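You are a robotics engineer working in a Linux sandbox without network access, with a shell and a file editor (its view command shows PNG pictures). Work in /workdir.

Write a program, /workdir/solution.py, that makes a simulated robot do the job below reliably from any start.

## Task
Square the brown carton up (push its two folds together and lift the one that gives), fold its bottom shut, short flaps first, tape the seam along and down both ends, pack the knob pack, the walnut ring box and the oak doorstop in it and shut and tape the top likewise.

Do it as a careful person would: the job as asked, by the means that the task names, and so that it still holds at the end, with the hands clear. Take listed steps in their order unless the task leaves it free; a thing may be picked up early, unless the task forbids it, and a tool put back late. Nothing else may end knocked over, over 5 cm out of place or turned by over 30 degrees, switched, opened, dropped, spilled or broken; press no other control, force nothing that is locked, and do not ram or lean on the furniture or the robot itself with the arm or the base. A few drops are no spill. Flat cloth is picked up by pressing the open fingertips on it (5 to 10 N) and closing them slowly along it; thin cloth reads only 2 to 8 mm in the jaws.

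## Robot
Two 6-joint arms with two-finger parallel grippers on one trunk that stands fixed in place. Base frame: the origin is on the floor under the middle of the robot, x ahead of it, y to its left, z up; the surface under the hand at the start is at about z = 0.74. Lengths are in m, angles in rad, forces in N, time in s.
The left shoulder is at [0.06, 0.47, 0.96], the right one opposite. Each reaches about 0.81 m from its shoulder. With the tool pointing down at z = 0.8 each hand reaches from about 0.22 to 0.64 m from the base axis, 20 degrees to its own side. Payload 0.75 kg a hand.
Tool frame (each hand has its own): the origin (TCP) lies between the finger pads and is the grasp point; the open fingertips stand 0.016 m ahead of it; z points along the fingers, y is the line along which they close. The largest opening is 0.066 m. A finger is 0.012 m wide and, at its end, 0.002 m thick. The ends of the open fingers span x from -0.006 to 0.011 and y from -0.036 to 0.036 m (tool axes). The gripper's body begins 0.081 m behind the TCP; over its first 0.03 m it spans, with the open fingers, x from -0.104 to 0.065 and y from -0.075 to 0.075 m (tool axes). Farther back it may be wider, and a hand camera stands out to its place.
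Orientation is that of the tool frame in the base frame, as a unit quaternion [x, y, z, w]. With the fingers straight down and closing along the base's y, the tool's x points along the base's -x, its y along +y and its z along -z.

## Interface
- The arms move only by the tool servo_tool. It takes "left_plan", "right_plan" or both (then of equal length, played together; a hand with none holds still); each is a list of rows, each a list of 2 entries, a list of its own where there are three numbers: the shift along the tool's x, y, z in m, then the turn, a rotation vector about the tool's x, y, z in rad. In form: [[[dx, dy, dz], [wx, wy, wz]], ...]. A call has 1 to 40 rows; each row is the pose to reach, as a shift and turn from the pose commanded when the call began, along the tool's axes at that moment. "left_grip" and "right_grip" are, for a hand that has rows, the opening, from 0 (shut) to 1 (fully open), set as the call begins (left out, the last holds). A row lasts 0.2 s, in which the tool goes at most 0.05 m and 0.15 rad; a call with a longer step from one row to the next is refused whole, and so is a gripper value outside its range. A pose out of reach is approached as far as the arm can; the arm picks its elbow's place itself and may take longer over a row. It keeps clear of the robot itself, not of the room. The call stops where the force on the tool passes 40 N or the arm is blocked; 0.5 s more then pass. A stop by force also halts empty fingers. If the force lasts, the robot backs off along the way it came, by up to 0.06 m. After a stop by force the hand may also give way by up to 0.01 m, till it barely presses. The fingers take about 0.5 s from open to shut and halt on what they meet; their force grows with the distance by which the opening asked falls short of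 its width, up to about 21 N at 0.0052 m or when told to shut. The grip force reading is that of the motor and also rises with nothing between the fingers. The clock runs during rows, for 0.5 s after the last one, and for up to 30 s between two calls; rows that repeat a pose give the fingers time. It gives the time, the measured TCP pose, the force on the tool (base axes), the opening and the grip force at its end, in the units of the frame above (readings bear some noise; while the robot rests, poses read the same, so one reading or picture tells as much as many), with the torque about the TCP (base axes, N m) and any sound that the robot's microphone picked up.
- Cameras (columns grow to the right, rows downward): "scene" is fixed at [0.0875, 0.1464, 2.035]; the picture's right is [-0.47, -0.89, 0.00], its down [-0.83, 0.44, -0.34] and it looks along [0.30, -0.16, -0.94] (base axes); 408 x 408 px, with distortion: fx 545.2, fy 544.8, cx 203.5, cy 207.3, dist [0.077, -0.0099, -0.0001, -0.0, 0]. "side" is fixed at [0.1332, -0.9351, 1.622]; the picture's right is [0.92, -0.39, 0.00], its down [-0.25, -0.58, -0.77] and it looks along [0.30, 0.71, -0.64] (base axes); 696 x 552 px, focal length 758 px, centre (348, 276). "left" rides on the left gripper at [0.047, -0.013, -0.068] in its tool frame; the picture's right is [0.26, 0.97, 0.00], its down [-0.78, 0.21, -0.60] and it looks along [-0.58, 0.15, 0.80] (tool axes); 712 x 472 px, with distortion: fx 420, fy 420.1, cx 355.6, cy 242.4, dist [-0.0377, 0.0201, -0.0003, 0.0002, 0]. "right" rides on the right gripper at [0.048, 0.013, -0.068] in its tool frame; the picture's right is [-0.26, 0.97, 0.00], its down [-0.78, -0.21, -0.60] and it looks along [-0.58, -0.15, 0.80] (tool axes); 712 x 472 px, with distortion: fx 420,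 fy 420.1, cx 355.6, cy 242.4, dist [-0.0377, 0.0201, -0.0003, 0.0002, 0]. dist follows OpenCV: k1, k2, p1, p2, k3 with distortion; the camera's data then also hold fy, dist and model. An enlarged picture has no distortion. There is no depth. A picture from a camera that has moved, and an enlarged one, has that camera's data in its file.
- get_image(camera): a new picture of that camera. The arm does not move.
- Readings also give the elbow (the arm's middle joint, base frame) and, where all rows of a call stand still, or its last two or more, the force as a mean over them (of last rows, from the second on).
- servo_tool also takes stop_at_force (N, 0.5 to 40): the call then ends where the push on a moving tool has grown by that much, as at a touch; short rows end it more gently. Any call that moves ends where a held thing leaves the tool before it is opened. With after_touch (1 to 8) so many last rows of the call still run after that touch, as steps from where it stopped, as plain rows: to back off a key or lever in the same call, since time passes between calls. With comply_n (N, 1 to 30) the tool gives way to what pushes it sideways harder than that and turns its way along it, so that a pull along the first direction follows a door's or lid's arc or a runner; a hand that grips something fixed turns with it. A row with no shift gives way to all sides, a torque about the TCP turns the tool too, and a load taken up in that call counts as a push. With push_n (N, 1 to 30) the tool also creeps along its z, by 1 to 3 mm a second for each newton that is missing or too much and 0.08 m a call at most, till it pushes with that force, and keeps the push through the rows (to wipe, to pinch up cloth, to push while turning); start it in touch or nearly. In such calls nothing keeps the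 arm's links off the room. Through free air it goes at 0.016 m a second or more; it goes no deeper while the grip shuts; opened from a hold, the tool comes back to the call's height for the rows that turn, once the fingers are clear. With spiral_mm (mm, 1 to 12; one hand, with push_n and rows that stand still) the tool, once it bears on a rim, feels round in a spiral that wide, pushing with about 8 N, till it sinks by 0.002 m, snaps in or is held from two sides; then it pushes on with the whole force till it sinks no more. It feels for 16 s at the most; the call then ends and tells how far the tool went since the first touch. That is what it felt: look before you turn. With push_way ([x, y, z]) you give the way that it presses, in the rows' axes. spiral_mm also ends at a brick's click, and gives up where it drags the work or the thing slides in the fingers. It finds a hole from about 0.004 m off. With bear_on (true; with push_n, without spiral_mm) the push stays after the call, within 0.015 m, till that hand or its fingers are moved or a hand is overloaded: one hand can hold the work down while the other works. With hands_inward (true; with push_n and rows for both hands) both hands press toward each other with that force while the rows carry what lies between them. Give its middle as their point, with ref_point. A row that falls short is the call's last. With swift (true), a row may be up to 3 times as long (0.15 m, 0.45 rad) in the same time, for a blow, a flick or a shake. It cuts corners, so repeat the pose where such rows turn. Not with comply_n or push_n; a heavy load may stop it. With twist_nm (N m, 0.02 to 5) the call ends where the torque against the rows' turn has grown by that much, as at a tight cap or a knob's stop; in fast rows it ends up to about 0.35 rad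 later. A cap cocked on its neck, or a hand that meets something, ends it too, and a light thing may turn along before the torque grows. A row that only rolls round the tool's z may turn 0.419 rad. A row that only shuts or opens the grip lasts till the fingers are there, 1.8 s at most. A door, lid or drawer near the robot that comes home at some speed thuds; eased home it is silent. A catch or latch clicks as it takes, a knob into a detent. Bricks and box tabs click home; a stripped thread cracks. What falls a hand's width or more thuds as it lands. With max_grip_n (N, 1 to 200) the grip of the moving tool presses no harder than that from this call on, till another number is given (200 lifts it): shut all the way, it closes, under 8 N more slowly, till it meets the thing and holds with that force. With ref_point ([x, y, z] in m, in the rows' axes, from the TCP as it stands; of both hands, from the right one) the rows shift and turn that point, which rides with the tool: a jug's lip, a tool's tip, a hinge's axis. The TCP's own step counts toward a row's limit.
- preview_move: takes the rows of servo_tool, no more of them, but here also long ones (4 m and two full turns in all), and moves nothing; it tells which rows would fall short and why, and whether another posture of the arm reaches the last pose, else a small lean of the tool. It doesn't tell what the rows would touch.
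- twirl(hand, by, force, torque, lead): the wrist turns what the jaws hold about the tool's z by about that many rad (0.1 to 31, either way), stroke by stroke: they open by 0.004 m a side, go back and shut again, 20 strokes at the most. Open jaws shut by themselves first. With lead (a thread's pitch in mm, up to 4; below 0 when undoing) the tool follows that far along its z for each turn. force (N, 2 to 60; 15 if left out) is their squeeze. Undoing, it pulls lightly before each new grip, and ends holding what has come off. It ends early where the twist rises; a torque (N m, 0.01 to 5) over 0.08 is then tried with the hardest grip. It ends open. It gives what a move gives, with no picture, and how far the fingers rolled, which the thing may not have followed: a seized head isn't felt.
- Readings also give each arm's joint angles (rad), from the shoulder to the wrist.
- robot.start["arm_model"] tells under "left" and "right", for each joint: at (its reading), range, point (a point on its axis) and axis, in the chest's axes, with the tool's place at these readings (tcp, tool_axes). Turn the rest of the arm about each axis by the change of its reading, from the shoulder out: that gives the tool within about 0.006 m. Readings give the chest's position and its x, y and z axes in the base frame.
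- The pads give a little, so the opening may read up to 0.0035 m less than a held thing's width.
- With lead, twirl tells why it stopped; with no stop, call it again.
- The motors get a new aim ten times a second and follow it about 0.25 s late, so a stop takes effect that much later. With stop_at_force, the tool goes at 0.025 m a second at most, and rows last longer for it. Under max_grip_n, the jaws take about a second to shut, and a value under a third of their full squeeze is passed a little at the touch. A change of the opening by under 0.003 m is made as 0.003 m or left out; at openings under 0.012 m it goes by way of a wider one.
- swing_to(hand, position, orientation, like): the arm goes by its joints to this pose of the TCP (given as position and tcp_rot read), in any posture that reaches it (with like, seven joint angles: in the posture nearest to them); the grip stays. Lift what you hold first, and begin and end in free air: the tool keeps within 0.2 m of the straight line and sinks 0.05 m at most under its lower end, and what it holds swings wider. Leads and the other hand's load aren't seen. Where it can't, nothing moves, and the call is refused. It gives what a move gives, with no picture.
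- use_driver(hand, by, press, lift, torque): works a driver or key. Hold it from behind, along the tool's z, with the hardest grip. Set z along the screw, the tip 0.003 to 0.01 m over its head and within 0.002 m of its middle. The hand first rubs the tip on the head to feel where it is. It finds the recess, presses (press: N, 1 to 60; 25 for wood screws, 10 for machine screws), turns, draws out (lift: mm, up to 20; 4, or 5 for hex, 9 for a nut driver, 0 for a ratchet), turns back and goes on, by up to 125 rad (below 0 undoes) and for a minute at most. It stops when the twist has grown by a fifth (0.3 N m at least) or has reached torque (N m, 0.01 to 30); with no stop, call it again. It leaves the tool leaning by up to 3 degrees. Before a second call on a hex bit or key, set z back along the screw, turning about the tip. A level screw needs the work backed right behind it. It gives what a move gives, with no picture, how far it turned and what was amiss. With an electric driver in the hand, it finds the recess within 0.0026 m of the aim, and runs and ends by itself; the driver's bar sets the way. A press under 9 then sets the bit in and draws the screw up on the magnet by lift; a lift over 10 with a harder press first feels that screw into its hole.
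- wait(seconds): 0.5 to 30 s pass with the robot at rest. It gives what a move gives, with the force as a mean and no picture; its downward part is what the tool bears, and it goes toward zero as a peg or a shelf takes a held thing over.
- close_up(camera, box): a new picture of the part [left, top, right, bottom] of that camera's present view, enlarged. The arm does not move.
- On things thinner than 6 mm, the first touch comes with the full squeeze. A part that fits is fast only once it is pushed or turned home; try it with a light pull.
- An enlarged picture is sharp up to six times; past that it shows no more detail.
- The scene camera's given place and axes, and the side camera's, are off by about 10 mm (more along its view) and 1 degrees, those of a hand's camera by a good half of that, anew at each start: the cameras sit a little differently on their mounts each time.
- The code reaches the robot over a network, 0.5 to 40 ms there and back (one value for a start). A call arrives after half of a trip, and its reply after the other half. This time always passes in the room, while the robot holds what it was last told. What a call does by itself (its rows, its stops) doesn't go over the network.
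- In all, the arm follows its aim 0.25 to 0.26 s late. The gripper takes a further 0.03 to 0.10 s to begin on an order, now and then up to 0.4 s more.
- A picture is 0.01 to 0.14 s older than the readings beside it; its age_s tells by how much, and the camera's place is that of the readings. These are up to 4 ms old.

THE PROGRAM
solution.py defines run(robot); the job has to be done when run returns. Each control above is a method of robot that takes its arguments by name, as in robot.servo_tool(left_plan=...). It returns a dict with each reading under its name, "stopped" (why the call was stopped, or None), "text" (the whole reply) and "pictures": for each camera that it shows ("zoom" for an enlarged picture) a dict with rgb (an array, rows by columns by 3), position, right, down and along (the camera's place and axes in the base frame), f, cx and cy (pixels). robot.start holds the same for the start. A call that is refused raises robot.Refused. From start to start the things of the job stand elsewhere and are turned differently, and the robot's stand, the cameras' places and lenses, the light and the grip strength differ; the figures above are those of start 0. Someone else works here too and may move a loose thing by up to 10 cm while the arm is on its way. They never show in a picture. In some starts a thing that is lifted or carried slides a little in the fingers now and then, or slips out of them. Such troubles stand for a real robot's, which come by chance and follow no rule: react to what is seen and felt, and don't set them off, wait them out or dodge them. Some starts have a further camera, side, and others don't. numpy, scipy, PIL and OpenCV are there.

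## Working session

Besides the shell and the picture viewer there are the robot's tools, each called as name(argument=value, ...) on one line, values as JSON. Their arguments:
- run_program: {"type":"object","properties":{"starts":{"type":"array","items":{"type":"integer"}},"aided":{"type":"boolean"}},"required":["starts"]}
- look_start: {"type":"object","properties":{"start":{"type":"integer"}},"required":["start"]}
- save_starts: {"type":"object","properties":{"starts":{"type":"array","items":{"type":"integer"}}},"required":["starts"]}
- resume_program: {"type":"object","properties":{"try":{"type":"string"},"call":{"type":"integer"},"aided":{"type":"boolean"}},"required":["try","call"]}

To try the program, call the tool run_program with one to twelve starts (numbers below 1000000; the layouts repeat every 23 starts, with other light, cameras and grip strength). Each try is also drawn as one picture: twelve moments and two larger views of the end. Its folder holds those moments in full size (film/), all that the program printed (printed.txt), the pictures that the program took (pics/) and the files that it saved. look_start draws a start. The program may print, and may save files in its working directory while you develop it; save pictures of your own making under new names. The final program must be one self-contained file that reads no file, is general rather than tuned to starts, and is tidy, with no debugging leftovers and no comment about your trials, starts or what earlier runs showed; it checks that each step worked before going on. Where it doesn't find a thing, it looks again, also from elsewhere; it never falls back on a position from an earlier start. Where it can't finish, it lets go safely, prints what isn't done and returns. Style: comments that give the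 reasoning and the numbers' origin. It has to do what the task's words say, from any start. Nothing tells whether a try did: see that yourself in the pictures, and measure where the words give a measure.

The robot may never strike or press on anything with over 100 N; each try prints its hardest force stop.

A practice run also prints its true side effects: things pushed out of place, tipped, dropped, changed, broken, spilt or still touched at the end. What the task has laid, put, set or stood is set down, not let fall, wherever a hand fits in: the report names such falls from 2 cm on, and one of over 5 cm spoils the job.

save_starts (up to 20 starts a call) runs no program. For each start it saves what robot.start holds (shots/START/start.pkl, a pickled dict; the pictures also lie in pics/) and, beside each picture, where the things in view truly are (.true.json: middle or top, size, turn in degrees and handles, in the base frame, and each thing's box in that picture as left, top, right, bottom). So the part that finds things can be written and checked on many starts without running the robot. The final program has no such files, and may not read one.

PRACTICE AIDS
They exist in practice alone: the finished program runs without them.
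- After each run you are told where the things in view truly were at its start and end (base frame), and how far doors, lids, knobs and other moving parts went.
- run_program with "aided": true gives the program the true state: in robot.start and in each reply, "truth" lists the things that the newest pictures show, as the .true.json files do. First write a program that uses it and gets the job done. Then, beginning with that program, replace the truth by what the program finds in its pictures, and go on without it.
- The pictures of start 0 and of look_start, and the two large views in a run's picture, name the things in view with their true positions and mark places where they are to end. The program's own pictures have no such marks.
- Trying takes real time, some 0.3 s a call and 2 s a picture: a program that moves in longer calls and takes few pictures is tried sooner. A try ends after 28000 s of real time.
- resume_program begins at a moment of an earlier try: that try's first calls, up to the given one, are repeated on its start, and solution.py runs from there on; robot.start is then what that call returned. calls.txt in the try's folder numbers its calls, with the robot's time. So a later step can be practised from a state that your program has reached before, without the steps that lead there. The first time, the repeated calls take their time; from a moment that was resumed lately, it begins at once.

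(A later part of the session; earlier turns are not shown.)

```bash
cd /workdir; python3 dev/mm.py 2 640 '099_start45/see_062_0.jpg' '099_start45/see_071_0.jpg' '099_start45/see_074_0.jpg' '099_start45/see_077_0.jpg'; cat src/b_view.py src/d_things.py
```

```text
4


# ---------------------------------------------------------------------------------------- pictures

# The part of the table that the job's things stand on; much of it is bare at any time.
TABLE_PATCH = np.dstack([*np.meshgrid(np.linspace(0.3, 0.6, 60), np.linspace(-0.55, 0.25, 160)),
                         np.full((160, 60), TABLE)])


class View:
    """A picture with its camera; `fix` takes the camera from its reported pose to its true one."""

    def __init__(self, picture, fix, tint=None, hidden=()):
        self.rgb = cv2.GaussianBlur(picture["rgb"].astype(np.float32), (0, 0), 0.8)
        axes = np.column_stack([picture["right"], picture["down"], picture["along"]])
        self.reported = motion(picture["position"], Rotation.from_matrix(axes).as_rotvec())
        self.pose = fix @ self.reported
        self.focal = np.array([picture["f"], picture.get("fy", picture["f"])])
        self.centre = np.array([picture["cx"], picture["cy"]])
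        self.radial = picture.get("dist", (0, 0))[:2]
        self.size = np.array(self.rgb.shape[1::-1])
        self.hidden = [solid for solid in hidden if place(inv(self.pose), solid)[:, 2].min() > 0.02]

        # Log ratios of the channels, taken from those of the grey table, cancel colour cast and shadows.
        red, green, blue = np.log(self.rgb + 8).transpose(2, 0, 1)
        tones = np.dstack([green, red - blue, red - green])
        pixels = self.project(TABLE_PATCH)
        ground = sample(tones, pixels)[self.shows(pixels)]
        ground = ground if len(ground) > 50 else tones[::8, ::8].reshape(-1, 3)
        ground = ground[ground[:, 0] > np.percentile(ground[:, 0], 85) - 0.5]
        apart = np.abs(ground[:, 1] - (np.percentile(ground[:, 1], 25) if tint is None else tint[0]))
        ground = np.median(ground[apart <= apart.min() + 0.06], axis=0)
        self.tint = ground[1:] if tint is None else tint
        self.light, self.warm, self.red = (tones - np.float32([ground[0], *self.tint])).transpose(2, 0, 1)

    def project(self, points, pose=None):
        local = place(inv(self.pose if pose is None else pose), points)
        flat = local[..., :2] / np.maximum(local[..., 2:], 0.01)
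        r2 = np.minimum((flat ** 2).sum(-1, keepdims=True), 2.0)
        return self.centre + self.focal * flat * (1 + self.radial[0] * r2 + self.radial[1] * r2 ** 2)

    def shows(self, pixels, margin=3):
        return np.all((pixels >= margin) & (pixels < self.size - margin), axis=-1)

    def pixel_size(self, point):
        return place(inv(self.pose), point)[..., 2] / self.focal[0]

    def onto(self, points, height):
        """Where the lines of sight through points meet a level plane."""
        rays = points - self.pose[:3, 3]
        return self.pose[:3, 3] + rays * ((height - self.pose[2, 3]) / rays[..., 2:])

    def mask(self, solids):
        """Which pixels lie within the outline of any of the convex solids."""
        mask = np.zeros(self.rgb.shape[:2], np.uint8)
        for solid in solids:
            cv2.fillConvexPoly(mask, cv2.convexHull(np.int32(self.project(solid) * 16)), 1, shift=4)
        return mask

    def covers(self, solids, pixels):
        return sample(self.mask(solids), pixels[None])[0] > 0


def sample(image, pixels, outside=0.0):
    return cv2.remap(image, pixels.astype(np.float32), None, cv2.INTER_LINEAR, borderValue=outside)


class Edges:
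    """Points on the outline of convex solids, each matched to the place nearby where a field drops.

    A field is a picture that is about 1 on the thing looked for and about 0 on the table.
    """

    def __init__(self, view, field, solids, reach, hidden=()):
        corners = np.vstack(solids)
        pixels = view.project(corners)
        scale = view.pixel_size(corners.mean(0))
        shares, normals, start = [], [], 0
        for solid in solids:
            hull = start + cv2.convexHull(pixels[start:start + len(solid)].astype(np.float32),
                                          returnPoints=False).ravel()
            for a, b in zip(hull, np.roll(hull, -1)):
                along = pixels[b] - pixels[a]
                count = min(int(norm(along) * scale / 0.003 + 0.7), 200)
                for t in (np.arange(count) + 0.5) / max(count, 1):
                    shares.append(np.bincount([a, b], [1 - t, t], len(corners)))
                    normals.append(np.array([along[1], -along[0]]) / norm(along))
            start += len(solid)
        shares, normals = np.array(shares), np.array(normals)
        points = view.project(shares @ corners)
        beside = points + normals * max(0.002 / scale, 3)
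        outline = ~view.covers(solids, beside)
        free = outline & view.shows(points, 6) & ~view.covers([*view.hidden, *hidden], beside)
        self.expected, self.in_sight = int(free.sum()), free.sum() / max(outline.sum(), 1)

        # The drop across 3 pixels to either side, at each offset along the outward normal.
        offsets = np.arange(-int(reach / scale) - 5, int(reach / scale) + 6)
        lines = points[:, None] + offsets[:, None] * normals[:, None]
        aside = normals[:, None, ::-1] * (1.5, -1.5)
        profile = sum(sample(field, lines + k * aside, np.nan) for k in (-1, 0, 1)) / 3
        drop = np.nan_to_num(cv2.filter2D(profile, -1, np.array([[1, 2, 2, 0, -2, -2, -1]]) / 5))
        weight = 1 - 0.5 * (offsets / offsets[-1]) ** 2
        best = 4 + np.argmax((drop * weight)[:, 4:-4], axis=1)
        before, peak, after = (drop[np.arange(len(best)), best + k] for k in (-1, 0, 1))
        keep = free & (peak > 0.2) & (peak >= np.maximum(before, after))
        offset = offsets[best] + 0.5 * (after - before) / np.maximum(2 * peak - before - after, 1e-6)
        self.view, self.scale = view, scale
        self.shares, self.normals = shares[keep], normals[keep]
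        self.found = (points + offset[:, None] * normals)[keep]

    def gaps(self, solids, camera=None):
        """How far the solids' outline lies from the edges found, in millimetres."""
        pixels = self.view.project(self.shares @ np.vstack(solids), camera)
        return ((pixels - self.found) * self.normals).sum(1) * self.scale * 1000

    def support(self, solids, within):
        """The share of the outline that lies within so many millimetres of an edge."""
        return (np.abs(self.gaps(solids)) < within).sum() / max(self.expected, 1)


def robust(gaps, scale=1.0):
    """Residuals whose squares level off, so that stray edges have little say."""
    return np.sign(gaps) * scale * np.sqrt(np.log1p((gaps / scale) ** 2))


def fit(views, field, shape, guess, spread, reaches=(0.012, 0.006, 0.003), within=2.0):
    """Adjusts the numbers that `shape` takes until its outline lies on the pictures' edges.

    Returns them with the share of the visible outline that agrees and the share that is visible.
    """
    def residuals(steps, scale):
        solids = shape(guess + steps * spread)
        return np.concatenate([steps] + [robust(e.gaps(solids), scale) / scale for e in edges])

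    steps = np.zeros(len(guess))
    for reach in reaches:
        edges = [Edges(view, field(view), shape(guess + steps * spread), reach) for view in views]
        steps = least_squares(residuals, steps, args=(300 * reach,), max_nfev=15).x
    found = guess + steps * spread
    support = np.average([e.support(shape(found), within) for e in edges], weights=[e.expected + 1 for e in edges])
    return found, support, max(e.in_sight for e in edges)


def search(view, field, solids, centre, extent, yaws, grid=0.003):
    """The best coarse match of solids, given about the origin, within an extent of a centre: (score, x, y, yaw).

    The field should be high within the solids and low in a band around them. The picture is laid out
    on a level plane for this, so that the shape looks much the same everywhere.
    """
    corners = np.vstack(solids)
    height = centre[2] + corners[:, 2].mean()
    half = int((1.15 * norm(view.onto(corners + centre, height)[:, :2] - centre[:2], axis=1).max() + 0.015) / grid)
    play = np.int32(np.divide(extent, grid))
    xs, ys = np.meshgrid(*(centre[i] + np.arange(-half - play[i], half + play[i] + 1) * grid for i in (0, 1)))
    field = np.where(view.mask(view.hidden), 0.3, np.clip(field, 0, 1)).astype(np.float32)
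    flat = sample(field, view.project(np.dstack([xs, ys, np.full_like(xs, height)])), 0.3)
    band = cv2.getStructuringElement(cv2.MORPH_ELLIPSE, (2 * int(0.008 / grid) + 1,) * 2)
    best = (-np.inf,)
    for yaw in yaws:
        mask = np.zeros((2 * half + 1,) * 2, np.float32)
        for solid in solids:
            shadow = view.onto(place(shift(*centre) @ turn_z(yaw), solid), height)[:, :2] - centre[:2]
            cv2.fillConvexPoly(mask, cv2.convexHull(np.int32((shadow / grid + half) * 16)), 1, shift=4)
        around = cv2.dilate(mask, band) - mask
        scores = cv2.matchTemplate(flat, mask / mask.sum() - around / around.sum(), cv2.TM_CCORR)
        _, top, _, spot = cv2.minMaxLoc(scores)
        best = max(best, (top, *(centre[:2] + (spot - play) * grid), yaw))
    return best


# ------------------------------------------------------------------------------------------ things

# The carton, measured in pictures: half its length and width to the middle of the board, and so on.
HALF_LENGTH, HALF_WIDTH, WALL, FLAP, BOARD = 0.097, 0.067, 0.096, 0.066, 0.0035
HALF_FLAT = 0.1613


def card(view):
    return np.minimum(view.warm, 0.6) / 0.35


def reddish(view):
    return np.clip(view.red - 0.08, 0, 0.45) / 0.3


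def orange_or_red(view):
    """For the gun on the table, where the top of its roll may glare a pale yellow or white."""
    lit = np.clip((view.light + view.red + 0.7) / 0.3, 0, 1)    # unlike the brownish floor
    return np.max([reddish(view), lit * card(view), np.clip(view.light - 0.1, 0, 0.3) / 0.25], axis=0)


def white_or_blue(view):
    return np.clip(view.light, -0.1, 0.25) / 0.35 + np.clip(-view.warm, 0, 0.6) / 0.4


class Thing:
    """Something on the table. Its state is x, y and yaw, followed by whatever else its shape takes."""

    def __init__(self, name, shape, period, state=(0.44, -0.02, 0.0), spread=(), field=card, area=(0.22, 0.3)):
        self.name, self.period, self.field = name, period, field
        self.shape = shape if callable(shape) else partial(list, shape)
        self.state, self.spread = np.array(state, float), np.r_[0.02, 0.02, 10.0, spread]
        self.home, self.area = state[:2], area      # where to search: a centre and its extent
        self.size = 2 * norm(np.vstack(self.shape(*state[3:]))[:, :2], axis=1).max()
        self.seen = False       # it is on the table, at its state
        self.known = False      # it has been there, at least

    @property
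    def pose(self):
        return on_table(*self.state[:3])

    @property
    def top(self):
        return np.vstack(self.solids())[:, 2].max()

    def facing(self, yaw):
        """Of the poses in which it looks the same, the one nearest to a yaw."""
        return on_table(*self.state[:2], yaw + wrap(self.state[2] - yaw, self.period))

    def solids(self, state=None):
        state = self.state if state is None else state
        return [place(on_table(*state[:3]), solid) for solid in self.shape(*state[3:])]


class Item(Thing):
    """A thing to pack. It is taken across its y; `off_centre` is how far along its x a grip is still safe."""

    def __init__(self, name, solid, period, off_centre, field=card):
        super().__init__(name, [solid], period, field=field)
        self.width, self.height, self.off_centre = np.ptp(solid[:, 1]), solid[:, 2].max(), off_centre
        self.opening = min(self.width + 0.02, FULL_OPEN)

    def grip(self, turn, along, tilt, lean=0):
        """A hand's pose in the item's frame, with the fingertips at least 7 mm below its top."""
        tips = shift(along, 0, self.height - (0.013 if lean else 0.010))
        return turn_z(turn) @ tips @ turn_x(lean) @ turn_y(-tilt) @ DOWN @ shift(x=-0.0035)


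def make_items():
    """In the order of packing. The doorstop's +x is its tall end."""
    wedge = np.vstack([block((-55,), (-19, 19), (0, 4)), block((35, 50), (-19, 19), (34,)),
                       block((55,), (-19, 19), (0, 28))])
    return [Item("knob pack", block((-47.5, 47.5), (-25, 25), (0, 32)), 180, 0.033, white_or_blue),
            Item("oak doorstop", wedge, 360, 0.040),
            Item("walnut ring box", block((-27, 27), (-27, 27), (0, 38)), 90, 0.012)]


def cylinder(x, y, radius, zs):
    return np.array([(x + radius * cos(a), y + radius * sin(a), z) for a in range(0, 360, 15) for z in zs]) / 1000


# The tape gun as it lies, its nose toward +x: the roll, the handle, and the middle of the roller.
GUN_SHAPE = [cylinder(38, 9, 54, (3, 53)),
             np.vstack([block((-152, -22), (-28.5, -6), (17, 39)), block((-152, -22), (-23.5, -11), (12, 44))])]
ROLLER = np.array([0.141, -0.050, 0.029])

# Flat, the carton's x runs from the fold that stays down to the one that gives; +y is its top.
FLAT_SHAPE = [block((-161.3, 161.3), (-48, 48), (0, 9)), block((-157.6, 157.6), (-114, 114), (0, 9))]


def lying_shape(angle):
    """The carton lying on a long wall, with its short walls at an angle to that; the origin is under that wall."""
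    base = block((-98.5, 98.5), (-114, 114), (0,))
    return [np.vstack([base, base + (0.134 * cos(angle), 0, 0.134 * sin(angle) + BOARD)])]


def standing_shape(rim, shear, *flaps):
    """The standing carton, with x along the seam. An upper flap stands upright at 0 degrees and is shut at 90."""
    # The boards do not meet at the corners, the flaps still less than the walls. The short flaps fold a board lower.
    low = rim - BOARD
    solids = [np.vstack([block((-95, 95), (-68.5, 68.5), (1000 * rim,)), block((-93, 93), (-68.5, 68.5), (0,)),
                         block((-98.5, 98.5), (-65, 65), (1000 * low,)), block((-98.5, 98.5), (-63, 63), (0,))])]
    creases = [(0, HALF_LENGTH, low, 63), (180, HALF_LENGTH, low, 63), (90, HALF_WIDTH, rim, 93), (270, HALF_WIDTH, rim, 93)]
    for (turn, out, height, half), angle in zip(creases, flaps):
        solids.append(place(turn_z(turn) @ shift(out, 0, height) @ turn_y(-angle),
                            block((-1.7, 1.7), (-half, half), (0, 1000 * FLAP))))
    return [solid @ np.array([[1, 0, 0], [sin(shear), cos(shear), 0], [0, 0, 1]]) for solid in solids]


class Plan:
    """The table seen from above as a grid of 4 mm cells, for telling what is in the way."""

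    CELL, ORIGIN, SHAPE = 0.004, np.array([0.1, -0.7]), (300, 175)

    @classmethod
    def points(cls):
        rows, columns = np.indices(cls.SHAPE)
        return np.dstack([cls.ORIGIN + cls.CELL * np.dstack([columns, rows]), np.full(cls.SHAPE, TABLE)])

    @classmethod
    def covered(cls, solids, below=0.045, margin=0.0):
        """The cells under those parts of convex solids that are lower than `below` over the table."""
        cells = np.zeros(cls.SHAPE, np.uint8)
        for solid in solids:
            low, high = solid[solid[:, 2] < TABLE + below], solid[solid[:, 2] >= TABLE + below, None]
            if len(low):
                cuts = low + (high - low) * (TABLE + below - low[:, 2:]) / (high[..., 2:] - low[:, 2:])
                outline = (np.vstack([low, *cuts])[:, :2] - cls.ORIGIN) / cls.CELL
                cv2.fillConvexPoly(cells, cv2.convexHull(np.int32(outline * 16)), 1, shift=4)
        return cv2.distanceTransform(1 - cells, cv2.DIST_L2, 3) <= margin / cls.CELL if margin else cells > 0
```

View /workdir/dev/m.png

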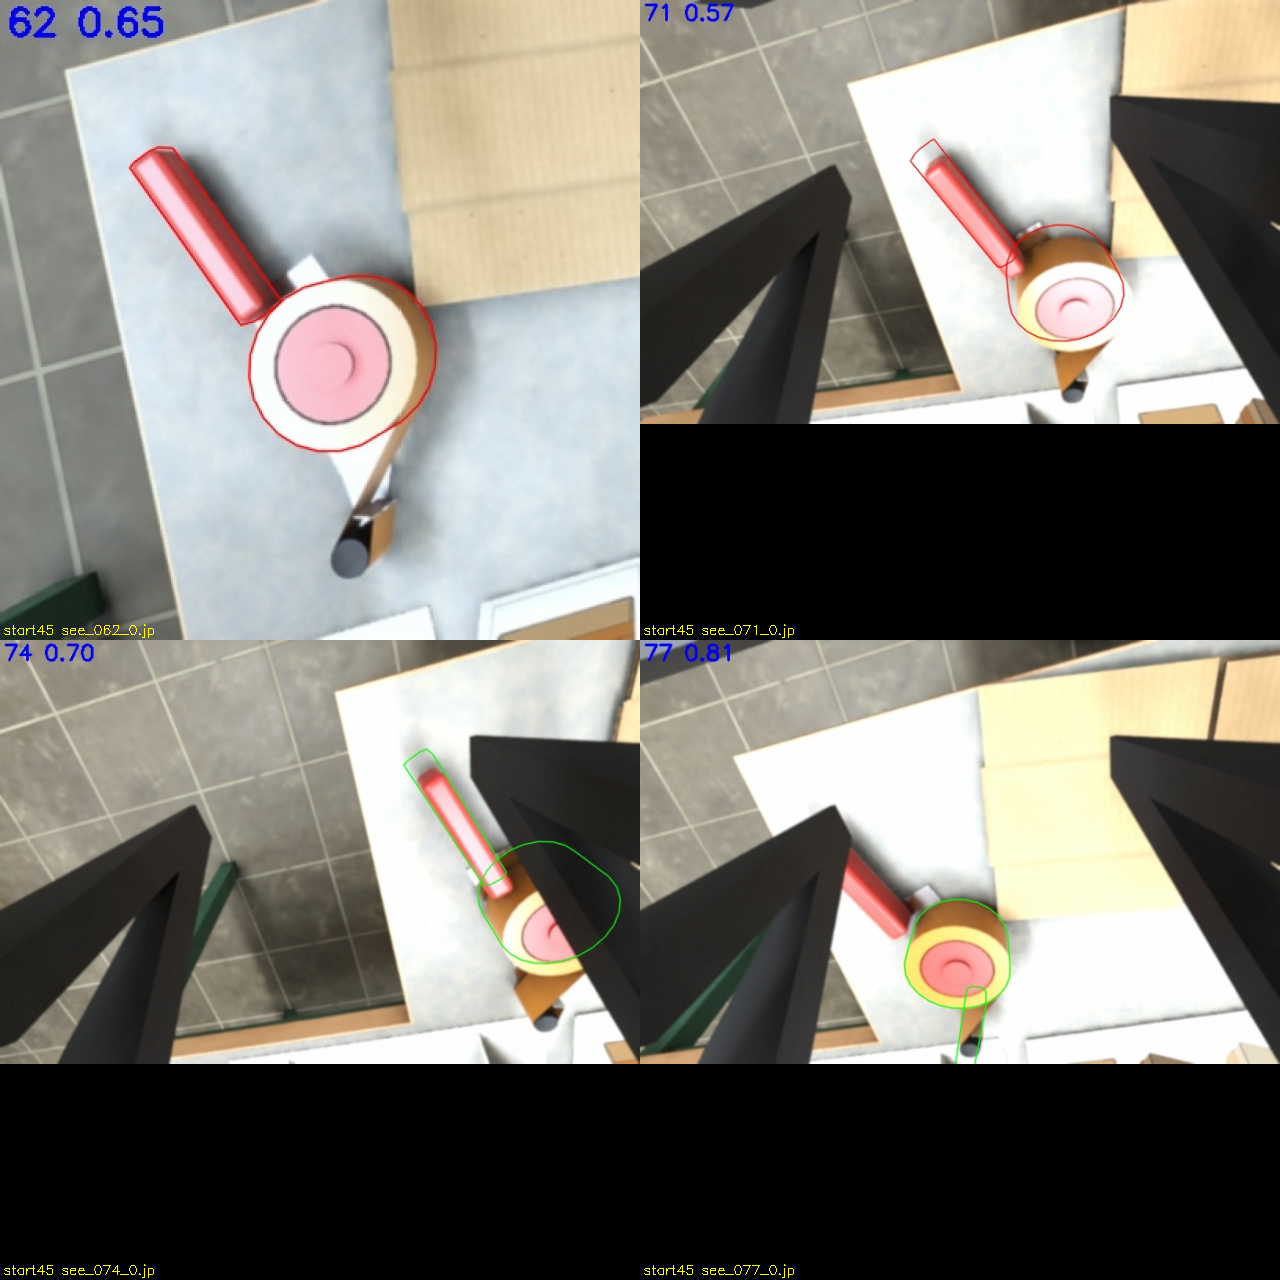

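```bash
cd /workdir/runs; grep -n -E "swing_gun|put_gun" 099_start43/trace.txt | tail -12 | cut -c1-200; grep -E "FAIL|SOUND|STOP|PLAY" 099_start43/log.txt | head; cat 099_start43/printed.txt | tail -20; cat ../dev/ld.py; cat ../src/i_flaps.py
```

```text
335:335 servo swing<swing_gun r [483 -547 1046] c[-5 -1 20] F[8 0 -3] w22 [gun [476 -517 1006] 68 t71]
336:336 servo swing<swing_gun r [622 -428 1053] c[-4 1 29] F[9 2 -3] w22 [gun [586 -433 1015] 155 t68]
337:337 servo swing<swing_gun r [588 -262 1067] c[-3 -1 29] F[9 4 -1] w22 [gun [565 -291 1030] -158 t68]
338:338 servo swing<swing_gun r [528 -121 1125] c[-7 -1 32] F[7 4 -2] w22 [gun [530 -144 1079] -139 t85]
396:396 servo swing<swing_gun r [463 -505 1138] c[24 90 -15] F[1 -1 1] w0
396 STOP stopped in row 20 (right hand): the held thing left the tool; the commanded pose is now the measured one
396 PLAY stopped in row 20 (right hand): the held thing left the tool; the commanded pose is now the measured one
396 FAIL shut>tidy_gun>put_gun_back>swing_gun>swing : stopped in row 20 (right hand): the held thing left the tool; the commanded pose is now the measured
419 FAIL shut>tidy_gun>find : the tape gun is not to be seen
441 FAIL shut>tidy_gun>find : the tape gun is not to be seen
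463 FAIL shut>tidy_gun>find : the tape gun is not to be seen
import sys,pickle,glob,time; sys.path.insert(0,'/workdir/dev')
import lib; from lib import *
sys.modules['<run_path>']=lib
np.set_printoptions(precision=3, suppress=True, linewidth=200)
def load(p): return pickle.load(open(sorted(glob.glob('/workdir/runs/'+p))[-1],'rb'))
def tile(ims,cols,w):
    ims=[cv2.resize(np.uint8(np.clip(i,0,255)),(w,int(w*ims[0].shape[0]/ims[0].shape[1])),interpolation=cv2.INTER_AREA) for i in ims]
    ims+=[ims[0]*0]*(-len(ims)%cols)
    cv2.imwrite('/workdir/dev/m.png',np.vstack([np.hstack(ims[i:i+cols]) for i in range(0,len(ims),cols)])[...,::-1])
def draw(view,solids,found=(),k=1,col=(0,255,0),im=None):
    im=cv2.resize(view.rgb,None,fx=k,fy=k,interpolation=cv2.INTER_CUBIC).clip(0,255).astype(np.uint8) if im is None else im
    for s in solids: cv2.polylines(im,[cv2.convexHull(np.int32(((view.project(s)+.5)*k-.5)*16))],True,col,1,cv2.LINE_AA,4)
    for p in found: cv2.circle(im,tuple(np.int32((p+.5)*k)),1,(255,0,0),-1)
    return im
import json
def picture(path):
    path=sorted(glob.glob('/workdir/runs/'+path))[-1]
    d=json.load(open(path[:-4]+'.json')); d['rgb']=cv2.imread(path)[...,::-1]; return d
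def campose(p):
    P=shift(*p['position']); P[:3,:3]=Rotation.from_matrix(np.column_stack([p['right'],p['down'],p['along']])).as_matrix(); return P
def recon(g,arm,run,pic,start):
    """sets the arm to where it was when its hand picture was taken; returns the view"""
    S=pickle.load(open(f'/workdir/shots/{start}/start.pkl','rb')); a0=Arm(arm.name,S)
    mount=inv(a0.reading)@campose(S['pictures'][arm.name]); p=picture(f'{run}/pics/{pic}_{arm.name}.png')
    arm.reading=campose(p)@inv(mount); sol=a0.solutions(arm.reading)
    arm.joints=min(sol,key=lambda q:np.abs(q[3])+10*np.any((q<a0.limits[:,0]-.03)|(q>a0.limits[:,1]+.03)))
    class R: get_image=staticmethod(lambda camera:{'pictures':{camera:p}})
    g.robot=R; return g.hand_view(arm)
def picmap(run):
    d='/workdir/runs/'+run
    calls=[int(l.split()[0]) for l in open(d+'/calls.txt') if 'close_up' in l or 'get_image' in l]
    pics=sorted((p.split('/')[-1] for p in glob.glob(d+'/pics/*.png') if '/000_' not in p),key=lambda p:int(p.split('_')[0]))
    return dict(zip(calls,pics)) if len(calls)==len(pics) else print(run,len(calls),len(pics))


# ------------------------------------------------------------------------------------------- flaps

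TAPE_YAW = -36      # with the seam at this slant, the right arm gets the tape gun round both ends


def on_flap(angle, radius, gap):
    """A point outside a flap that is folded by an angle: how far inward of its crease, and how far above."""
    return radius * sin(angle) - gap * cos(angle), radius * cos(angle) + gap * sin(angle)


class Folder(Turner):
    """Folds the upper flaps.

    The fingertips hardly slide on card, so they follow the flaps' arcs. At first they also draw toward the
    creases, which holds the light carton down.
    """

    def fold_along(self, angles, hands, force, backing=None):
        """Folds in small stages with the force that the creases take, against each other or a hand that backs the carton."""
        for before, angle in itertools.pairwise(angles):
            ahead = {arm: (hands(angle + 1)[arm] - pose)[:3, 3] for arm, pose in hands(angle).items()}
            paths = together([hands(a) for a in np.linspace(before, angle, 4)])
            push = {arm: force * way / norm(way) for arm, way in ahead.items()}
            if backing:     # its joints' friction bears the other half
                paths[backing], push[backing] = backing.goal, np.r_[-sum(push.values())[:2] / 2, backing.force[2]]
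            self.move(paths, step=0.008, push=push)
            self.catch_up(ahead, within=0.004)
            self.debug(angle)
            if any((arm.goal - arm.pose)[:3, 3] @ way / norm(way) > 0.008 for arm, way in ahead.items()):
                raise Failed("the flaps jam")

    def fold_short_flaps(self):
        """Creases both short flaps far inward and holds them there, so that they stay about level by themselves.

        A flap springs back by a little less than half, and the long flaps pass over the short ones from 82 degrees on.
        """
        def tips(inward, up, lean=25):
            return {arm: self.carton.facing(-90) @ turn_z(90) @ shift(0, arm.side * (HALF_LENGTH - inward), self.rim + up)
                    @ arm.leaning(lean, 0) @ shift(x=-0.0035) for arm in self.arms}

        def hands(angle):
            inward, up = on_flap(angle, np.interp(angle, (0, 50), (0.056, 0.042)), 0.004)
            return tips(inward, up - BOARD, np.interp(angle, (100, 140), (25, 10)))

        def plan():
            self.turn_by_flap(on_table(*WORK, -90), slack=2.0)
            return together([tips(-0.05, 0.10), tips(-0.02, 0.053), hands(90), hands(155)])

        self.close_in(self.carton, plan, grip=0.0)
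        self.settle(tips(-0.02, 0.053), within=0.003)
        self.fold_along((0, 15, 35, 60, 85, 110, 135), hands, 3.5)
        self.move(together([hands(145), hands(155)]), step=0.008, push={arm: arm.force for arm in self.arms})
        self.debug(155)
        self.robot.wait(seconds=20)
        self.move(together([tips(0.03, -0.03, 15), tips(0.036, 0.05), tips(0, 0.10)]), step=0.012)
        before = self.carton.pose
        self.expect(before, self.rim, short=85)
        self.find_standing()
        self.debug("creased")
        if distance(before, self.carton.pose)[0] > 0.02:
            raise Failed("the carton slid aside as the short flaps were folded")

    def on_long_flap(self, arm, inward, up, lean=None):
        """A hand with its fingertips on its long flap; the shut right one faces the gap of the open left one.

        The right arm comes square to the seam, so it has to lean less, and the other way up, to stay within its wrist's range.
        """
        attitude = arm.leaning(lean or 45, 90) if arm is self.left else arm.leaning(28, -90)
        return (self.carton.facing(TAPE_YAW) @ shift(-0.01, arm.side * (HALF_WIDTH - inward), self.rim + up)
                @ attitude @ shift(x=-0.0035))

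    def fold_long_flaps(self):
        """Folds the long flaps in turn; then the left hand reaches over the seam and holds both, which frees the right.

        The left hand backs the wall while the right one folds, which then holds the carton down for the left one.
        """
        left, right, hand = self.left, self.right, self.on_long_flap

        def arc(arm, angle, gap=0.005):
            return {arm: hand(arm, *on_flap(angle, np.interp(angle, (0, 45), (0.054, 0.046)), gap))}

        def plan():
            (self.turn_by_walls if self.flaps[2] else self.turn_by_flap)(on_table(*WORK - 0.008, TAPE_YAW))
            return together([{arm: hand(arm, *spot) for arm in self.arms}
                             for spot in ((-0.06, 0.10), (-0.005, 0.054), (0.046, 0.005))])

        self.close_in(self.carton, plan, grip={left: 1.0, right: 0.0})
        self.settle({left: hand(left, -0.02, 0.008), **arc(right, 0, gap=0.025)}, within=0.003)
        self.settle({left: hand(left, -0.003, 0.008), **arc(right, 0, gap=0.008)}, within=0.003, step=0.008)
        self.flaps = self.flaps[:2] + (65, 65)      # from now on they are shut, or sprung back to about 50 degrees
        self.fold_along((0, 20, 45, 70), partial(arc, right), 5.5, backing=left)
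        self.press(arc(right, 90), 10, within=4, step=0.008)
        self.debug("one")
        self.settle({left: [hand(left, -0.02, 0.015), arc(left, 0, gap=0.02)[left]]}, within=0.004, step=0.015)
        self.fold_along((0, 20, 45, 70), partial(arc, left), 5.5, backing=right)
        self.move({**arc(left, 90), **arc(right, 90)}, step=0.008, push={arm: (0, 0, -7) for arm in self.arms})
        self.carton.state[4:] = 90
        self.glance(self.carton)
        self.debug("shut")
        self.settle({left: [hand(left, 0.05, 0.021, 55), hand(left, 0.082, 0.021, 58)]}, 0.006, LEVEL, step=0.008)
        self.press({left: hand(left, 0.082, 0.006, 58)}, 20, step=0.008)
        left.busy = True
        self.move({right: hand(right, 0.0, 0.10)})
        self.park(right)
        self.debug("held")
        if abs(left.pose[2, 3] - TABLE - self.rim - 0.006) > 0.007 or not self.glance(self.carton, glimpse=True):
            raise Failed("the long flaps do not lie flat")
```

```bash
cd /workdir/runs; sed -n '392,402p' 099_start43/trace.txt | cut -c1-200; grep -h -B3 -A3 "swing<swing_gun" 099_start41/trace.txt | grep -E "servo" | cut -c1-170 | head -40; ls 099_start43/film; grep -l "held thing left" */log.txt | while read f; do echo $f $(grep "FAIL.*held thing" $f | awk '{print $3}'); done
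```

```text
392 servo roll<lay_tape r [184 110 1136] c[6 -8 40] F[-2 1 -7] w22 [gun [200 79 1097] -42 t87]
393 servo lay_tape<_dlt l [399 37 974] c[-1 2 23] F[7 -6 1] w66
394 servo swing<park l [273 487 1063] c[0 1 3] F[2 1 2] w66
395 servo roll<lay_tape r [348 0 1189] c[-1 -8 31] F[2 6 -1] w22 [gun [347 -19 1141] 158 t89]
396 servo swing<swing_gun r [463 -505 1138] c[24 90 -15] F[1 -1 1] w0
397 close zoom<shot
398 wait let_go<_dlg
399 servo swing<park r [315 -671 1086] c[-4 0 -1] F[4 -1 1] w0
400 close zoom<find
401 close zoom<close_view
402 close zoom<find
403 servo catch_up<settle r [405 -383 870] c[9 0 16] F[2 1 -6] w22 [gun [450 -362 849] 3 t36]
404 servo take_gun<shut r [405 -383 871] c[9 0 15] F[0 0 -6] w22
405 servo take_gun<shut r [407 -383 1006] c[-3 3 14] F[7 1 -4] w22 [gun [441 -363 970] 2 t58]
406 servo swing<swing_gun r [367 -287 1044] c[-3 4 18] F[1 0 -6] w22 [gun [395 -285 1000] -38 t71]
407 servo swing<swing_gun r [421 -206 1052] c[-2 4 26] F[2 0 -7] w22 [gun [442 -224 1009] -80 t69]
408 servo swing<swing_gun r [469 -177 1066] c[-3 3 28] F[4 1 -4] w22 [gun [478 -205 1024] -108 t68]
409 servo swing<swing_gun r [527 -133 1123] c[-7 1 33] F[7 4 -1] w22 [gun [531 -151 1077] -137 t85]
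410 servo bring_gun<shut r [620 -207 998] c[4 2 24] F[-10 -1 -4] w22 [gun [588 -198 959] 150 t87]
467 servo lay_tape<_dlt l [407 21 973] c[-2 -1 22] F[9 -8 1] w66
468 servo swing<park l [265 488 1060] c[-1 -2 4] F[2 1 2] w66
469 servo roll<lay_tape r [347 -14 1183] c[-1 -8 33] F[1 3 -4] w22 [gun [349 -28 1133] 163 t88]
470 servo swing<swing_gun r [408 -205 1110] c[2 4 15] F[-3 -2 -6] w22 [gun [402 -233 1067] -139 t68]
471 servo swing<swing_gun r [351 -83 1111] c[1 3 17] F[-3 -4 -7] w22 [gun [354 -111 1067] -121 t69]
472 servo swing<swing_gun r [353 -126 1085] c[1 3 13] F[-5 -3 -6] w22 [gun [368 -148 1040] -97 t70]
473 servo swing<swing_gun r [315 -249 1056] c[2 1 10] F[-5 -3 -6] w22 [gun [342 -250 1010] -49 t72]
474 servo swing<swing_gun r [390 -380 1001] c[0 -1 5] F[0 1 -2] w22 [gun [423 -360 965] 2 t57]
477 servo settle<put_gun_back r [398 -388 882] c[6 4 12] F[5 0 -5] w22 [gun [442 -368 859] 3 t38]
756 servo catch_up<settle r [405 -381 868] c[7 1 17] F[1 1 -6] w22
757 servo take_gun<shut r [404 -381 870] c[8 1 15] F[-1 0 -6] w22
758 servo take_gun<shut r [408 -381 1003] c[-5 3 16] F[6 1 -4] w22 [gun [440 -361 969] 2 t58]
759 servo swing<swing_gun r [365 -282 1031] c[-6 2 15] F[6 1 -5] w22 [gun [394 -280 990] -36 t71]
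760 servo swing<swing_gun r [415 -204 1027] c[-5 4 19] F[6 2 -4] w22 [gun [437 -223 986] -79 t69]
761 servo swing<swing_gun r [459 -176 1024] c[-2 3 23] F[6 1 -3] w22 [gun [468 -204 985] -107 t68]
762 servo swing<swing_gun r [518 -138 1066] c[-4 2 29] F[6 2 -3] w22 [gun [522 -157 1021] -137 t85]
763 servo bring_gun<shut r [611 -215 937] c[5 2 23] F[-9 -1 -2] w22 [gun [581 -206 899] 147 t87]
819 servo lay_tape<_dlt l [402 35 910] c[-1 -2 23] F[8 -6 -1] w66
820 servo swing<park l [291 507 1063] c[0 0 3] F[1 1 2] w66
821 servo roll<lay_tape r [349 -8 1121] c[-1 -5 30] F[2 5 -3] w22 [gun [353 -24 1072] 136 t90]
822 servo swing<swing_gun r [450 -307 1077] c[4 3 16] F[-4 -1 -6] w22 [gun [439 -333 1036] -149 t71]
823 servo swing<swing_gun r [364 -78 1061] c[1 4 18] F[-3 -5 -6] w22 [gun [367 -107 1019] -120 t71]
824 servo swing<swing_gun r [367 -113 1050] c[3 4 15] F[-5 -3 -6] w22 [gun [382 -136 1007] -95 t71]
825 servo swing<swing_gun r [317 -237 1037] c[-2 0 14] F[6 2 -4] w22 [gun [344 -234 992] -39 t74]
826 servo swing<swing_gun r [384 -381 999] c[6 0 7] F[-5 0 -6] w22 [gun [417 -362 963] 1 t60]
829 servo settle<put_gun_back r [406 -387 885] c[4 4 14] F[6 1 -6] w22 [gun [449 -367 862] 2 t40]
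00_0s.png
01_30s.png
02_59s.png
03_108s.png
04_145s.png
05_205s.png
06_265s.png
07_368s.png
08_462s.png
09_643s.png
10_752s.png
11_876s.png
090_start5/log.txt shut>seal>take_gun
090_start6/log.txt set_aside>set_down>approach>swing
091_start3/log.txt shut>take_gun>settle
091_start5/log.txt shut>take_gun>settle
092_start10/log.txt set_aside>pick set_aside>pick
092_start2/log.txt shut>take_gun>settle
092_start6/log.txt set_aside>pick set_aside>set_down>approach>swing
093_start10/log.txt shut>take_gun>settle pack>close_in>approach>swing
094_start22/log.txt set_aside>pick
094_start24/log.txt shut>tidy_gun>put_gun_back>settle
094_start28/log.txt shut>bring_gun>swing_gun>swing
095_start20/log.txt set_aside>pick
095_start24/log.txt pack>pick pack>pick
095_start32/log.txt shut>take_gun>settle
096_start23/log.txt pack>pick
096_start28/log.txt shut>tidy_gun>put_gun_back>swing_gun>swing
096_start32/log.txt shut>bring_gun
096_start40/log.txt set_aside>pick
099_start28/log.txt set_aside>pick
099_start32/log.txt set_aside>pick
099_start43/log.txt shut>tidy_gun>put_gun_back>swing_gun>swing
```

```bash
cd /workdir/dev; cat t4.py; cat dry.py | head -60; cat ed.py; sed -n '/def seat/,/def pick/p' ../src/f_items.py
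```

```text
from dry import *
pl=Dry.play
S=[]
def spy(s,postures,**k):
    w=where()
    if 'swing_gun' in w and s.right in postures and s.right.load:
        S.extend((np.degrees(np.arccos((s.right.actual(q)@inv(s.held))[2,2])),s.right.outline(q)[:,2].min(),s.right.outline(q)[:,0].max(),*q[3:]) for q in postures[s.right])
    pl(s,postures,**k)
Dry.play=spy
def one(n):
  for rim in (RIM_BOTTOM_UP,RIM_UPRIGHT):
    S.clear()
    g=setup(n,int(sys.argv[1])); g.items=[]; g.expect(on_table(*WORK-.008,TAPE_YAW),rim,85,65); g.moved=None; g.misses=n%3
    try: g.shut()
    except Failed as e: print(n,'FAIL',[f.name for f in traceback.extract_tb(e.__traceback__)][2:],e); continue
    A=np.array(S)
    print(n,len(A),'slope',A[:,0].min().round(),'low',A[:,1].min().round(3),'far',A[:,2].max().round(3),{k:round(v*1e3) for k,v in g.hits.items()},flush=True)
from multiprocessing import Pool
Pool(2).map(one,range(23),1)
from lay import *
import traceback, inspect
from scipy.spatial import ConvexHull
import os; EDGE=float(os.environ.get("EDGE",.008))
Arm.give=lambda s,j,f:0.0
Mover.press=lambda s,p,f,within=0,**o:s.move(p,**o)
def cloud(s):
    s=s if len(s)<20 else s[::3]
    return np.vstack([a+(b-a)*t for a,b in itertools.combinations(s,2) for t in (0,.25,.5,.75,1)])
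def depth(solid,pts):
    lo,hi=solid.min(0),solid.max(0); pts=pts[np.all((pts>lo)&(pts<hi),1)]
    if not len(pts): return 0
    e=ConvexHull(solid).equations; return max(0,(-(pts@e[:,:3].T+e[:,3]).max(1)).max())
def where():
    return '>'.join([f.function for f in inspect.stack(0)[::-1] if f.filename.endswith('lib.py') and f.function not in('play','move','stay','succeeds','<genexpr>','<lambda>','plan','settle','seal','shut','square_up','<listcomp>','<dictcomp>')][-3:])
class Dry(Job):
    def play(s,postures,grip=None,hold=1,**o):
        s.calls+=1; w=where()
        for arm,path in postures.items():
            if grip is not None: arm.width=(grip[arm] if isinstance(grip,dict) else grip)*FULL_OPEN
            for q in path[::-2]:
                P=arm.actual(q); H=hand_at(P,arm.width)[:4]+[place(P,f) for f in fingers(arm.width)+whole_fingers(arm.width,45)]; L=[place(P,l) for l in arm.load]; pts=np.vstack(H+L)
                body=np.vstack(H[:4]+L)
                s.worst('table',w,TABLE+0.002-np.vstack(H[:4]+(L if 'roll' in w or 'bring' in w else []))[:,2].min())
                s.worst('platform',w,np.minimum(0.2-pts[:,0],0.836-pts[:,2]).max())
                s.worst('stand',w,np.minimum(pts[:,0]-s.stand-np.minimum(0.45*(pts[:,2]-TABLE),0.03),1.02-pts[:,2]).max())
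                for t in (s.gun,*s.items,s.carton):
                    if not t.seen or pts[:,2].min()>t.top: continue
                    own=t is s.carton or (t is s.gun and 'gun' in w) or (t is s.cur and ('pick' in w or 'set_down' in w))
                    if t is s.carton and ('pack' in w or 'lay_tape' in w): continue
                    C=np.vstack([cloud(x) for x in t.solids()])
                    s.worst(t.name[:6],w,max(depth(h,C) for h in (H[:4] if own and t is not s.carton else H[:4]+L if own else H+L)))
            arm.joints=path[-1].copy(); arm.reading=arm.command=arm.nominal(path[-1])
        A,B=(hand_at(a.pose,a.width)[:4]+[place(a.pose,l) for l in a.load] for a in s.arms)
        if norm(s.left.pose[:3,3]-s.right.pose[:3,3])<0.35:
            C=np.vstack([cloud(b) for b in B]); s.worst('hands',w,max(depth((a[:,None]+block(*[(-6,6)]*3)).reshape(-1,3),C) for a in A))
    def worst(s,k,w,d):
        if d>0.002: s.hits[k,w]=max(s.hits.get((k,w),0),d)
    def bend_over(s,arm,end):
        before, after = (arm.parked((end[3], np.copysign(0.5, j[4]), end[5])) for j in (arm.posture, end))
        s.swing({arm:before}); arm.joints=arm.posture=after; arm.reading=arm.command=arm.nominal(after)
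    def grip(s,arms,width):
        Job.grip(s,arms,width); w=inspect.stack(0)[1].function
        if width==0:
            for a in arms: a.width={'pick':s.cur and s.cur.width-.001,'take_gun':.022}.get(w,.003)
    def pick(s,item,choose): s.cur=item; s.log.append(item.name[0]); return Job.pick(s,item,choose)
    def set_down(s,arm,item,grip,spot): s.cur=item; return Job.set_down(s,arm,item,grip,spot)
    def match(s,t,v,st,glimpse=False): t.seen=True; return True
    def find(s,t):
        t.seen=True
        if t is s.carton and s.moved is not None and inspect.stack(0)[1].function in('square','find_standing') and s.calls>s.moved+8:
            s.moved=s.calls; t.state[:3]+=s.rng.normal(0,(.003,.003,1.2))+((0,s.rng.uniform(0,.025),0) if len(t.state)==4 else 0)
    def find_flat(s): pass
    def zoom(s,*a): pass
    def hand_view(s,a): pass
    def close_view(s,*a): pass
    def stay(s,arms,max_grip_n=None,**o):
        Job.stay(s,arms,**o)
        if max_grip_n: s.right.width=.022
    def seat(s,arm,grip,shape,field,views,swivels=(0,)):
def sub(f,a,b):
    f='/workdir/src/'+f; s=open(f).read(); assert s.count(a)==1,(f,a,s.count(a)); open(f,'w').write(s.replace(a,b))
def between(f,a,b,new):
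    f='/workdir/src/'+f; s=open(f).read(); assert s.count(a)==1,(f,a,s.count(a)); i=s.index(a); j=s.index(b,i) if b else len(s); open(f,'w').write(s[:i]+new+s[j:])
    def seat(self, arm, grip, shape, field, views, swivels=(0,)):
        """Sees how a thing sits in the fingers, where it may slide and swivel. Returns that grip and how well it fits."""
        def solids(x):
            return [place(arm.pose @ motion(x[:3], x[3:]) @ inv(grip), solid) for solid in shape]

        spread = np.array([0.005, 0.001, 0.005, 0.02, 0.07, 0.02])
        found, support, _ = max((fit(views, field, solids, np.radians([0, 0, 0, 0, swivel, 0]), spread)
                                 for swivel in swivels), key=lambda result: result[1])
        self.debug("seat", found, support, (views, solids(found), arm.pose))
        grip = grip @ inv(motion(found[:3], found[3:])) if support > 0.55 else grip
        arm.load = [place(inv(grip), solid) for solid in shape]
        return grip, support

    def check_hold(self, arm, item, grip):
        if arm.width < 0.012:
            raise Failed(f"the {item.name} is not in the hand")
        return self.seat(arm, grip, item.shape(), item.field, [self.hand_view(arm)])[0]

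    def pick(self, item, choose):
```

```bash
cd /workdir/dev; cat ../src/c_cal.py; ls *.py | tr '\n' ' '
```

```text
# ------------------------------------------------------------------------------------- calibration

def darkness(view):
    """The field of the black fingers: the brightest colour channel, on a log scale, from the picture's median."""
    bright = np.log(view.rgb.max(2) + 15)
    return 1.4 * (np.median(bright) - bright)


class Rig(Mover):
    """The arms and the cameras, measured against each other and against the table."""

    # The errors to be expected, after the robot's description: joint offsets and shift; a camera's pose.
    ARM_SPREAD = np.r_[np.radians([0.5, 0.5, 0.5, 2.5, 2.5, 2.5]), [0.006] * 3]
    CAMERA_SPREAD = np.r_[[0.010] * 3, [np.radians(1.0)] * 3]

    def __init__(self, robot):
        super().__init__(robot)
        self.scene_fix, self.tints = np.eye(4), {}
        self.scene = View(robot.start["pictures"]["scene"], self.scene_fix)
        self.mounts = {arm: np.eye(4) for arm in self.arms}
        self.sightings, self.touches, self.unknowns = [], [], np.zeros(24)

    def view(self, camera, picture, fix):
        view = View(picture, fix, self.tints.get(camera), self.left.solids() + self.right.solids())
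        self.tints[camera] = view.tint
        return view

    def overview(self):
        return self.view("scene", self.robot.get_image(camera="scene")["pictures"]["scene"], self.scene_fix)

    def zoom(self, point, size):
        """An enlarged scene picture of a square of the given size about a point."""
        half = min(size / 2 / self.scene.pixel_size(point), self.scene.size.min() / 2)
        u, v = np.clip(self.scene.project(point), half, self.scene.size - half)
        box = [int(round(edge)) for edge in (u - half, v - half, u + half, v + half)]
        return self.view("scene", self.robot.close_up(camera="scene", box=box)["pictures"]["zoom"], self.scene_fix)

    def hand_view(self, arm):
        picture = self.robot.get_image(camera=arm.name)["pictures"][arm.name]
        view = self.view(arm.name, picture, arm.pose @ self.mounts[arm] @ inv(arm.reading))
        view.hidden += [place(arm.pose, np.vstack([tip, tip[:4] + 1.3 * (tip[4:] - tip[:4])]))
                        for tip in fingers(arm.width)]
        return view

    def calibrate(self):
        """Shows each hand to the scene camera in ten postures and to its own camera, and solves for all errors."""
        self.swing({arm: arm.parked(arm.posture[3:]) for arm in self.arms}, grip=1.0)
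        backdrop = self.overview()
        for arm in self.arms:
            self.approach({arm: [shift(0.31, arm.side * 0.1 - 0.1, 0.86) @ DOWN]}, hold=2)
            self.measure_mount(arm)
            for posture in self.showing_postures(arm, backdrop):
                self.swing({arm: posture}, hold=2)
                view = self.zoom(place(arm.pose, (0, 0, -0.02)), 0.2)
                self.sightings.append((arm, arm.joints, inv(arm.nominal(arm.joints)) @ arm.reading, view))
            self.park(arm)
        if self.solve(coarse=True) < 0.5:
            raise Failed("the fingertips are not seen where the arms put them")

    def measure_mount(self, arm):
        """The fingers seem displaced in the hand's own picture by just what its camera is off."""
        def displaced(x):
            return shift(*eye) @ motion(x[:3], x[3:]) @ shift(*-eye)

        view = self.hand_view(arm)
        eye = place(inv(arm.pose), view.pose[:3, 3])
        view.hidden = [place(arm.pose, root) for root in whole_fingers(FULL_OPEN, 30)]
        tips = [np.vstack([tip[:4], tip[:4] + 0.9 * (tip[4:] - tip[:4])]) for tip in fingers(FULL_OPEN)]
        found, support, _ = fit([view], darkness, lambda x: [place(arm.pose @ displaced(x), tip) for tip in tips],
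                                np.zeros(6), 0.6 * self.CAMERA_SPREAD, (0.015, 0.008, 0.004, 0.002))
        if support > 0.6:
            self.mounts[arm] = inv(displaced(found))

    @staticmethod
    def showing_postures(arm, backdrop):
        """Widely spread postures, with the wrist bent either way, that show the fingertips against a light ground."""
        light = cv2.erode(backdrop.light, np.ones((9, 9)))
        spread = np.random.default_rng(0)
        last = arm.posture
        for branch, leans in [(0, (10, 40)), (0, (40, 70))] * 3 + [(1, (65, 95)), (1, (30, 80))] * 2:
            for _ in range(1500):
                x, y, z = spread.uniform((0.28, -0.18, 0.82), (0.52, 0.22, 0.96))
                azimuth, lean, roll = spread.uniform((-50, leans[0], -180), (90, leans[1], 180))
                pose = (shift(x, arm.side * y - 0.04, z) @ turn_z(arm.side * azimuth) @ turn_x(-arm.side * lean)
                        @ DOWN @ turn_z(roll))
                tips = backdrop.project(place(pose, np.vstack(fingers(FULL_OPEN))))
                if not backdrop.shows(tips, 20).all() or sample(light, tips[None]).min() < -0.5:
                    continue
                posture = arm.solutions(pose)[branch]
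                if (np.all((posture > arm.limits[:, 0] + 0.2) & (posture < arm.limits[:, 1] - 0.2))
                        and distance(arm.actual(posture), pose)[0] < 0.001 and abs(posture[4]) > 0.4
                        and norm((posture - last)[3:]) > 0.9 and arm.stays_clear([posture], TABLE + 0.08)
                        and not backdrop.covers([place(pose, part) for part in HAND_BODY], tips).any()):
                    last = posture
                    yield posture
                    break

    def solve(self, coarse=False):
        """Fits arms and scene camera to the sightings and touches. Returns the share of edges that agree."""
        def unpack(x):
            eye = self.scene.reported[:3, 3]
            errors = {arm: x[6 + 9 * i:15 + 9 * i] * self.ARM_SPREAD for i, arm in enumerate(self.arms)}
            step = x[:6] * self.CAMERA_SPREAD
            return shift(*eye) @ motion(step[:3], step[3:]) @ shift(*-eye), errors

        def poses(records, errors):
            return [arm.actual(joints, errors[arm]) @ trim for arm, joints, trim, *_ in records]

        def residuals(x, scale):
            fix, errors = unpack(x)
            seen = [robust(e.gaps([place(pose, tips)], fix @ e.view.reported), scale) / scale
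                    for e, pose in zip(edges, poses(self.sightings, errors))]
            felt = [(place(pose, np.vstack(fingers(0)))[:, 2].min() - TABLE) / 0.0003
                    for pose in poses(self.touches, errors)]
            return np.concatenate([*seen, felt, x])

        tips = np.vstack(fingers(FULL_OPEN))
        for scale in [4.0] * coarse + [1.5, 0.8]:
            fix, errors = unpack(self.unknowns)
            edges = []
            for (*_, view), pose in zip(self.sightings, poses(self.sightings, errors)):
                view.pose, view.hidden = fix @ view.reported, []
                if scale > 2:   # at first the fingers may be centimetres from where they are expected
                    about = [place(pose, tip) - pose[:3, 3] for tip in fingers(FULL_OPEN)]
                    match = search(view, darkness(view), about, pose[:3, 3], (0.05, 0.05), [0], grid=0.002)
                    pose = shift(*(match[1:3] - pose[:2, 3])) @ pose
                edges.append(Edges(view, darkness(view), [place(pose, tip) for tip in fingers(FULL_OPEN)], 0.005,
                                   [place(pose, part) for part in HAND_BODY + whole_fingers(FULL_OPEN, 42)]))
            self.unknowns = least_squares(residuals, self.unknowns, args=(scale,), max_nfev=25).x
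        self.scene_fix, errors = unpack(self.unknowns)
        self.scene.pose = self.scene_fix @ self.scene.reported
        for arm in self.arms:
            arm.errors = errors[arm]
            arm.goal = shift(*-arm.lead) @ arm.actual(arm.posture)
        return np.mean([e.support([place(pose, tips)], 1.0) for e, pose in zip(edges, poses(self.sightings, errors))])
base.py c1.py cam.py dry.py e1.py e10.py e11.py e12.py e13.py e14.py e15.py e16.py e17.py e18.py e19.py e2.py e20.py e21.py e22.py e23.py e24.py e25.py e26.py e27.py e28.py e29.py e3.py e30.py e31.py e32.py e33.py e34.py e35.py e36.py e37.py e38.py e39.py e4.py e40.py e41.py e42.py e43.py e44.py e45.py e46.py e5.py e6.py e7.py e8.py e9.py e_tmp.py ed.py ed1.py ed2.py ed3.py ed4.py ed5.py ed6.py fake.py fite.py fitk.py fitt.py full.py harness.py hue.py kin.py lay.py ld.py lib.py mm.py mont.py near.py p1.py p2.py p3.py p4.py p5.py plan.py rect.py sees.py sim.py slide.py sq.py t1.py t10.py t2.py t3.py t4.py t5.py t6.py t7.py t8.py t9.py tab.py tru.py txt.py x1.py x2.py x3.py x4.py y1.py y2.py y3.py y4.py y5.py 
```

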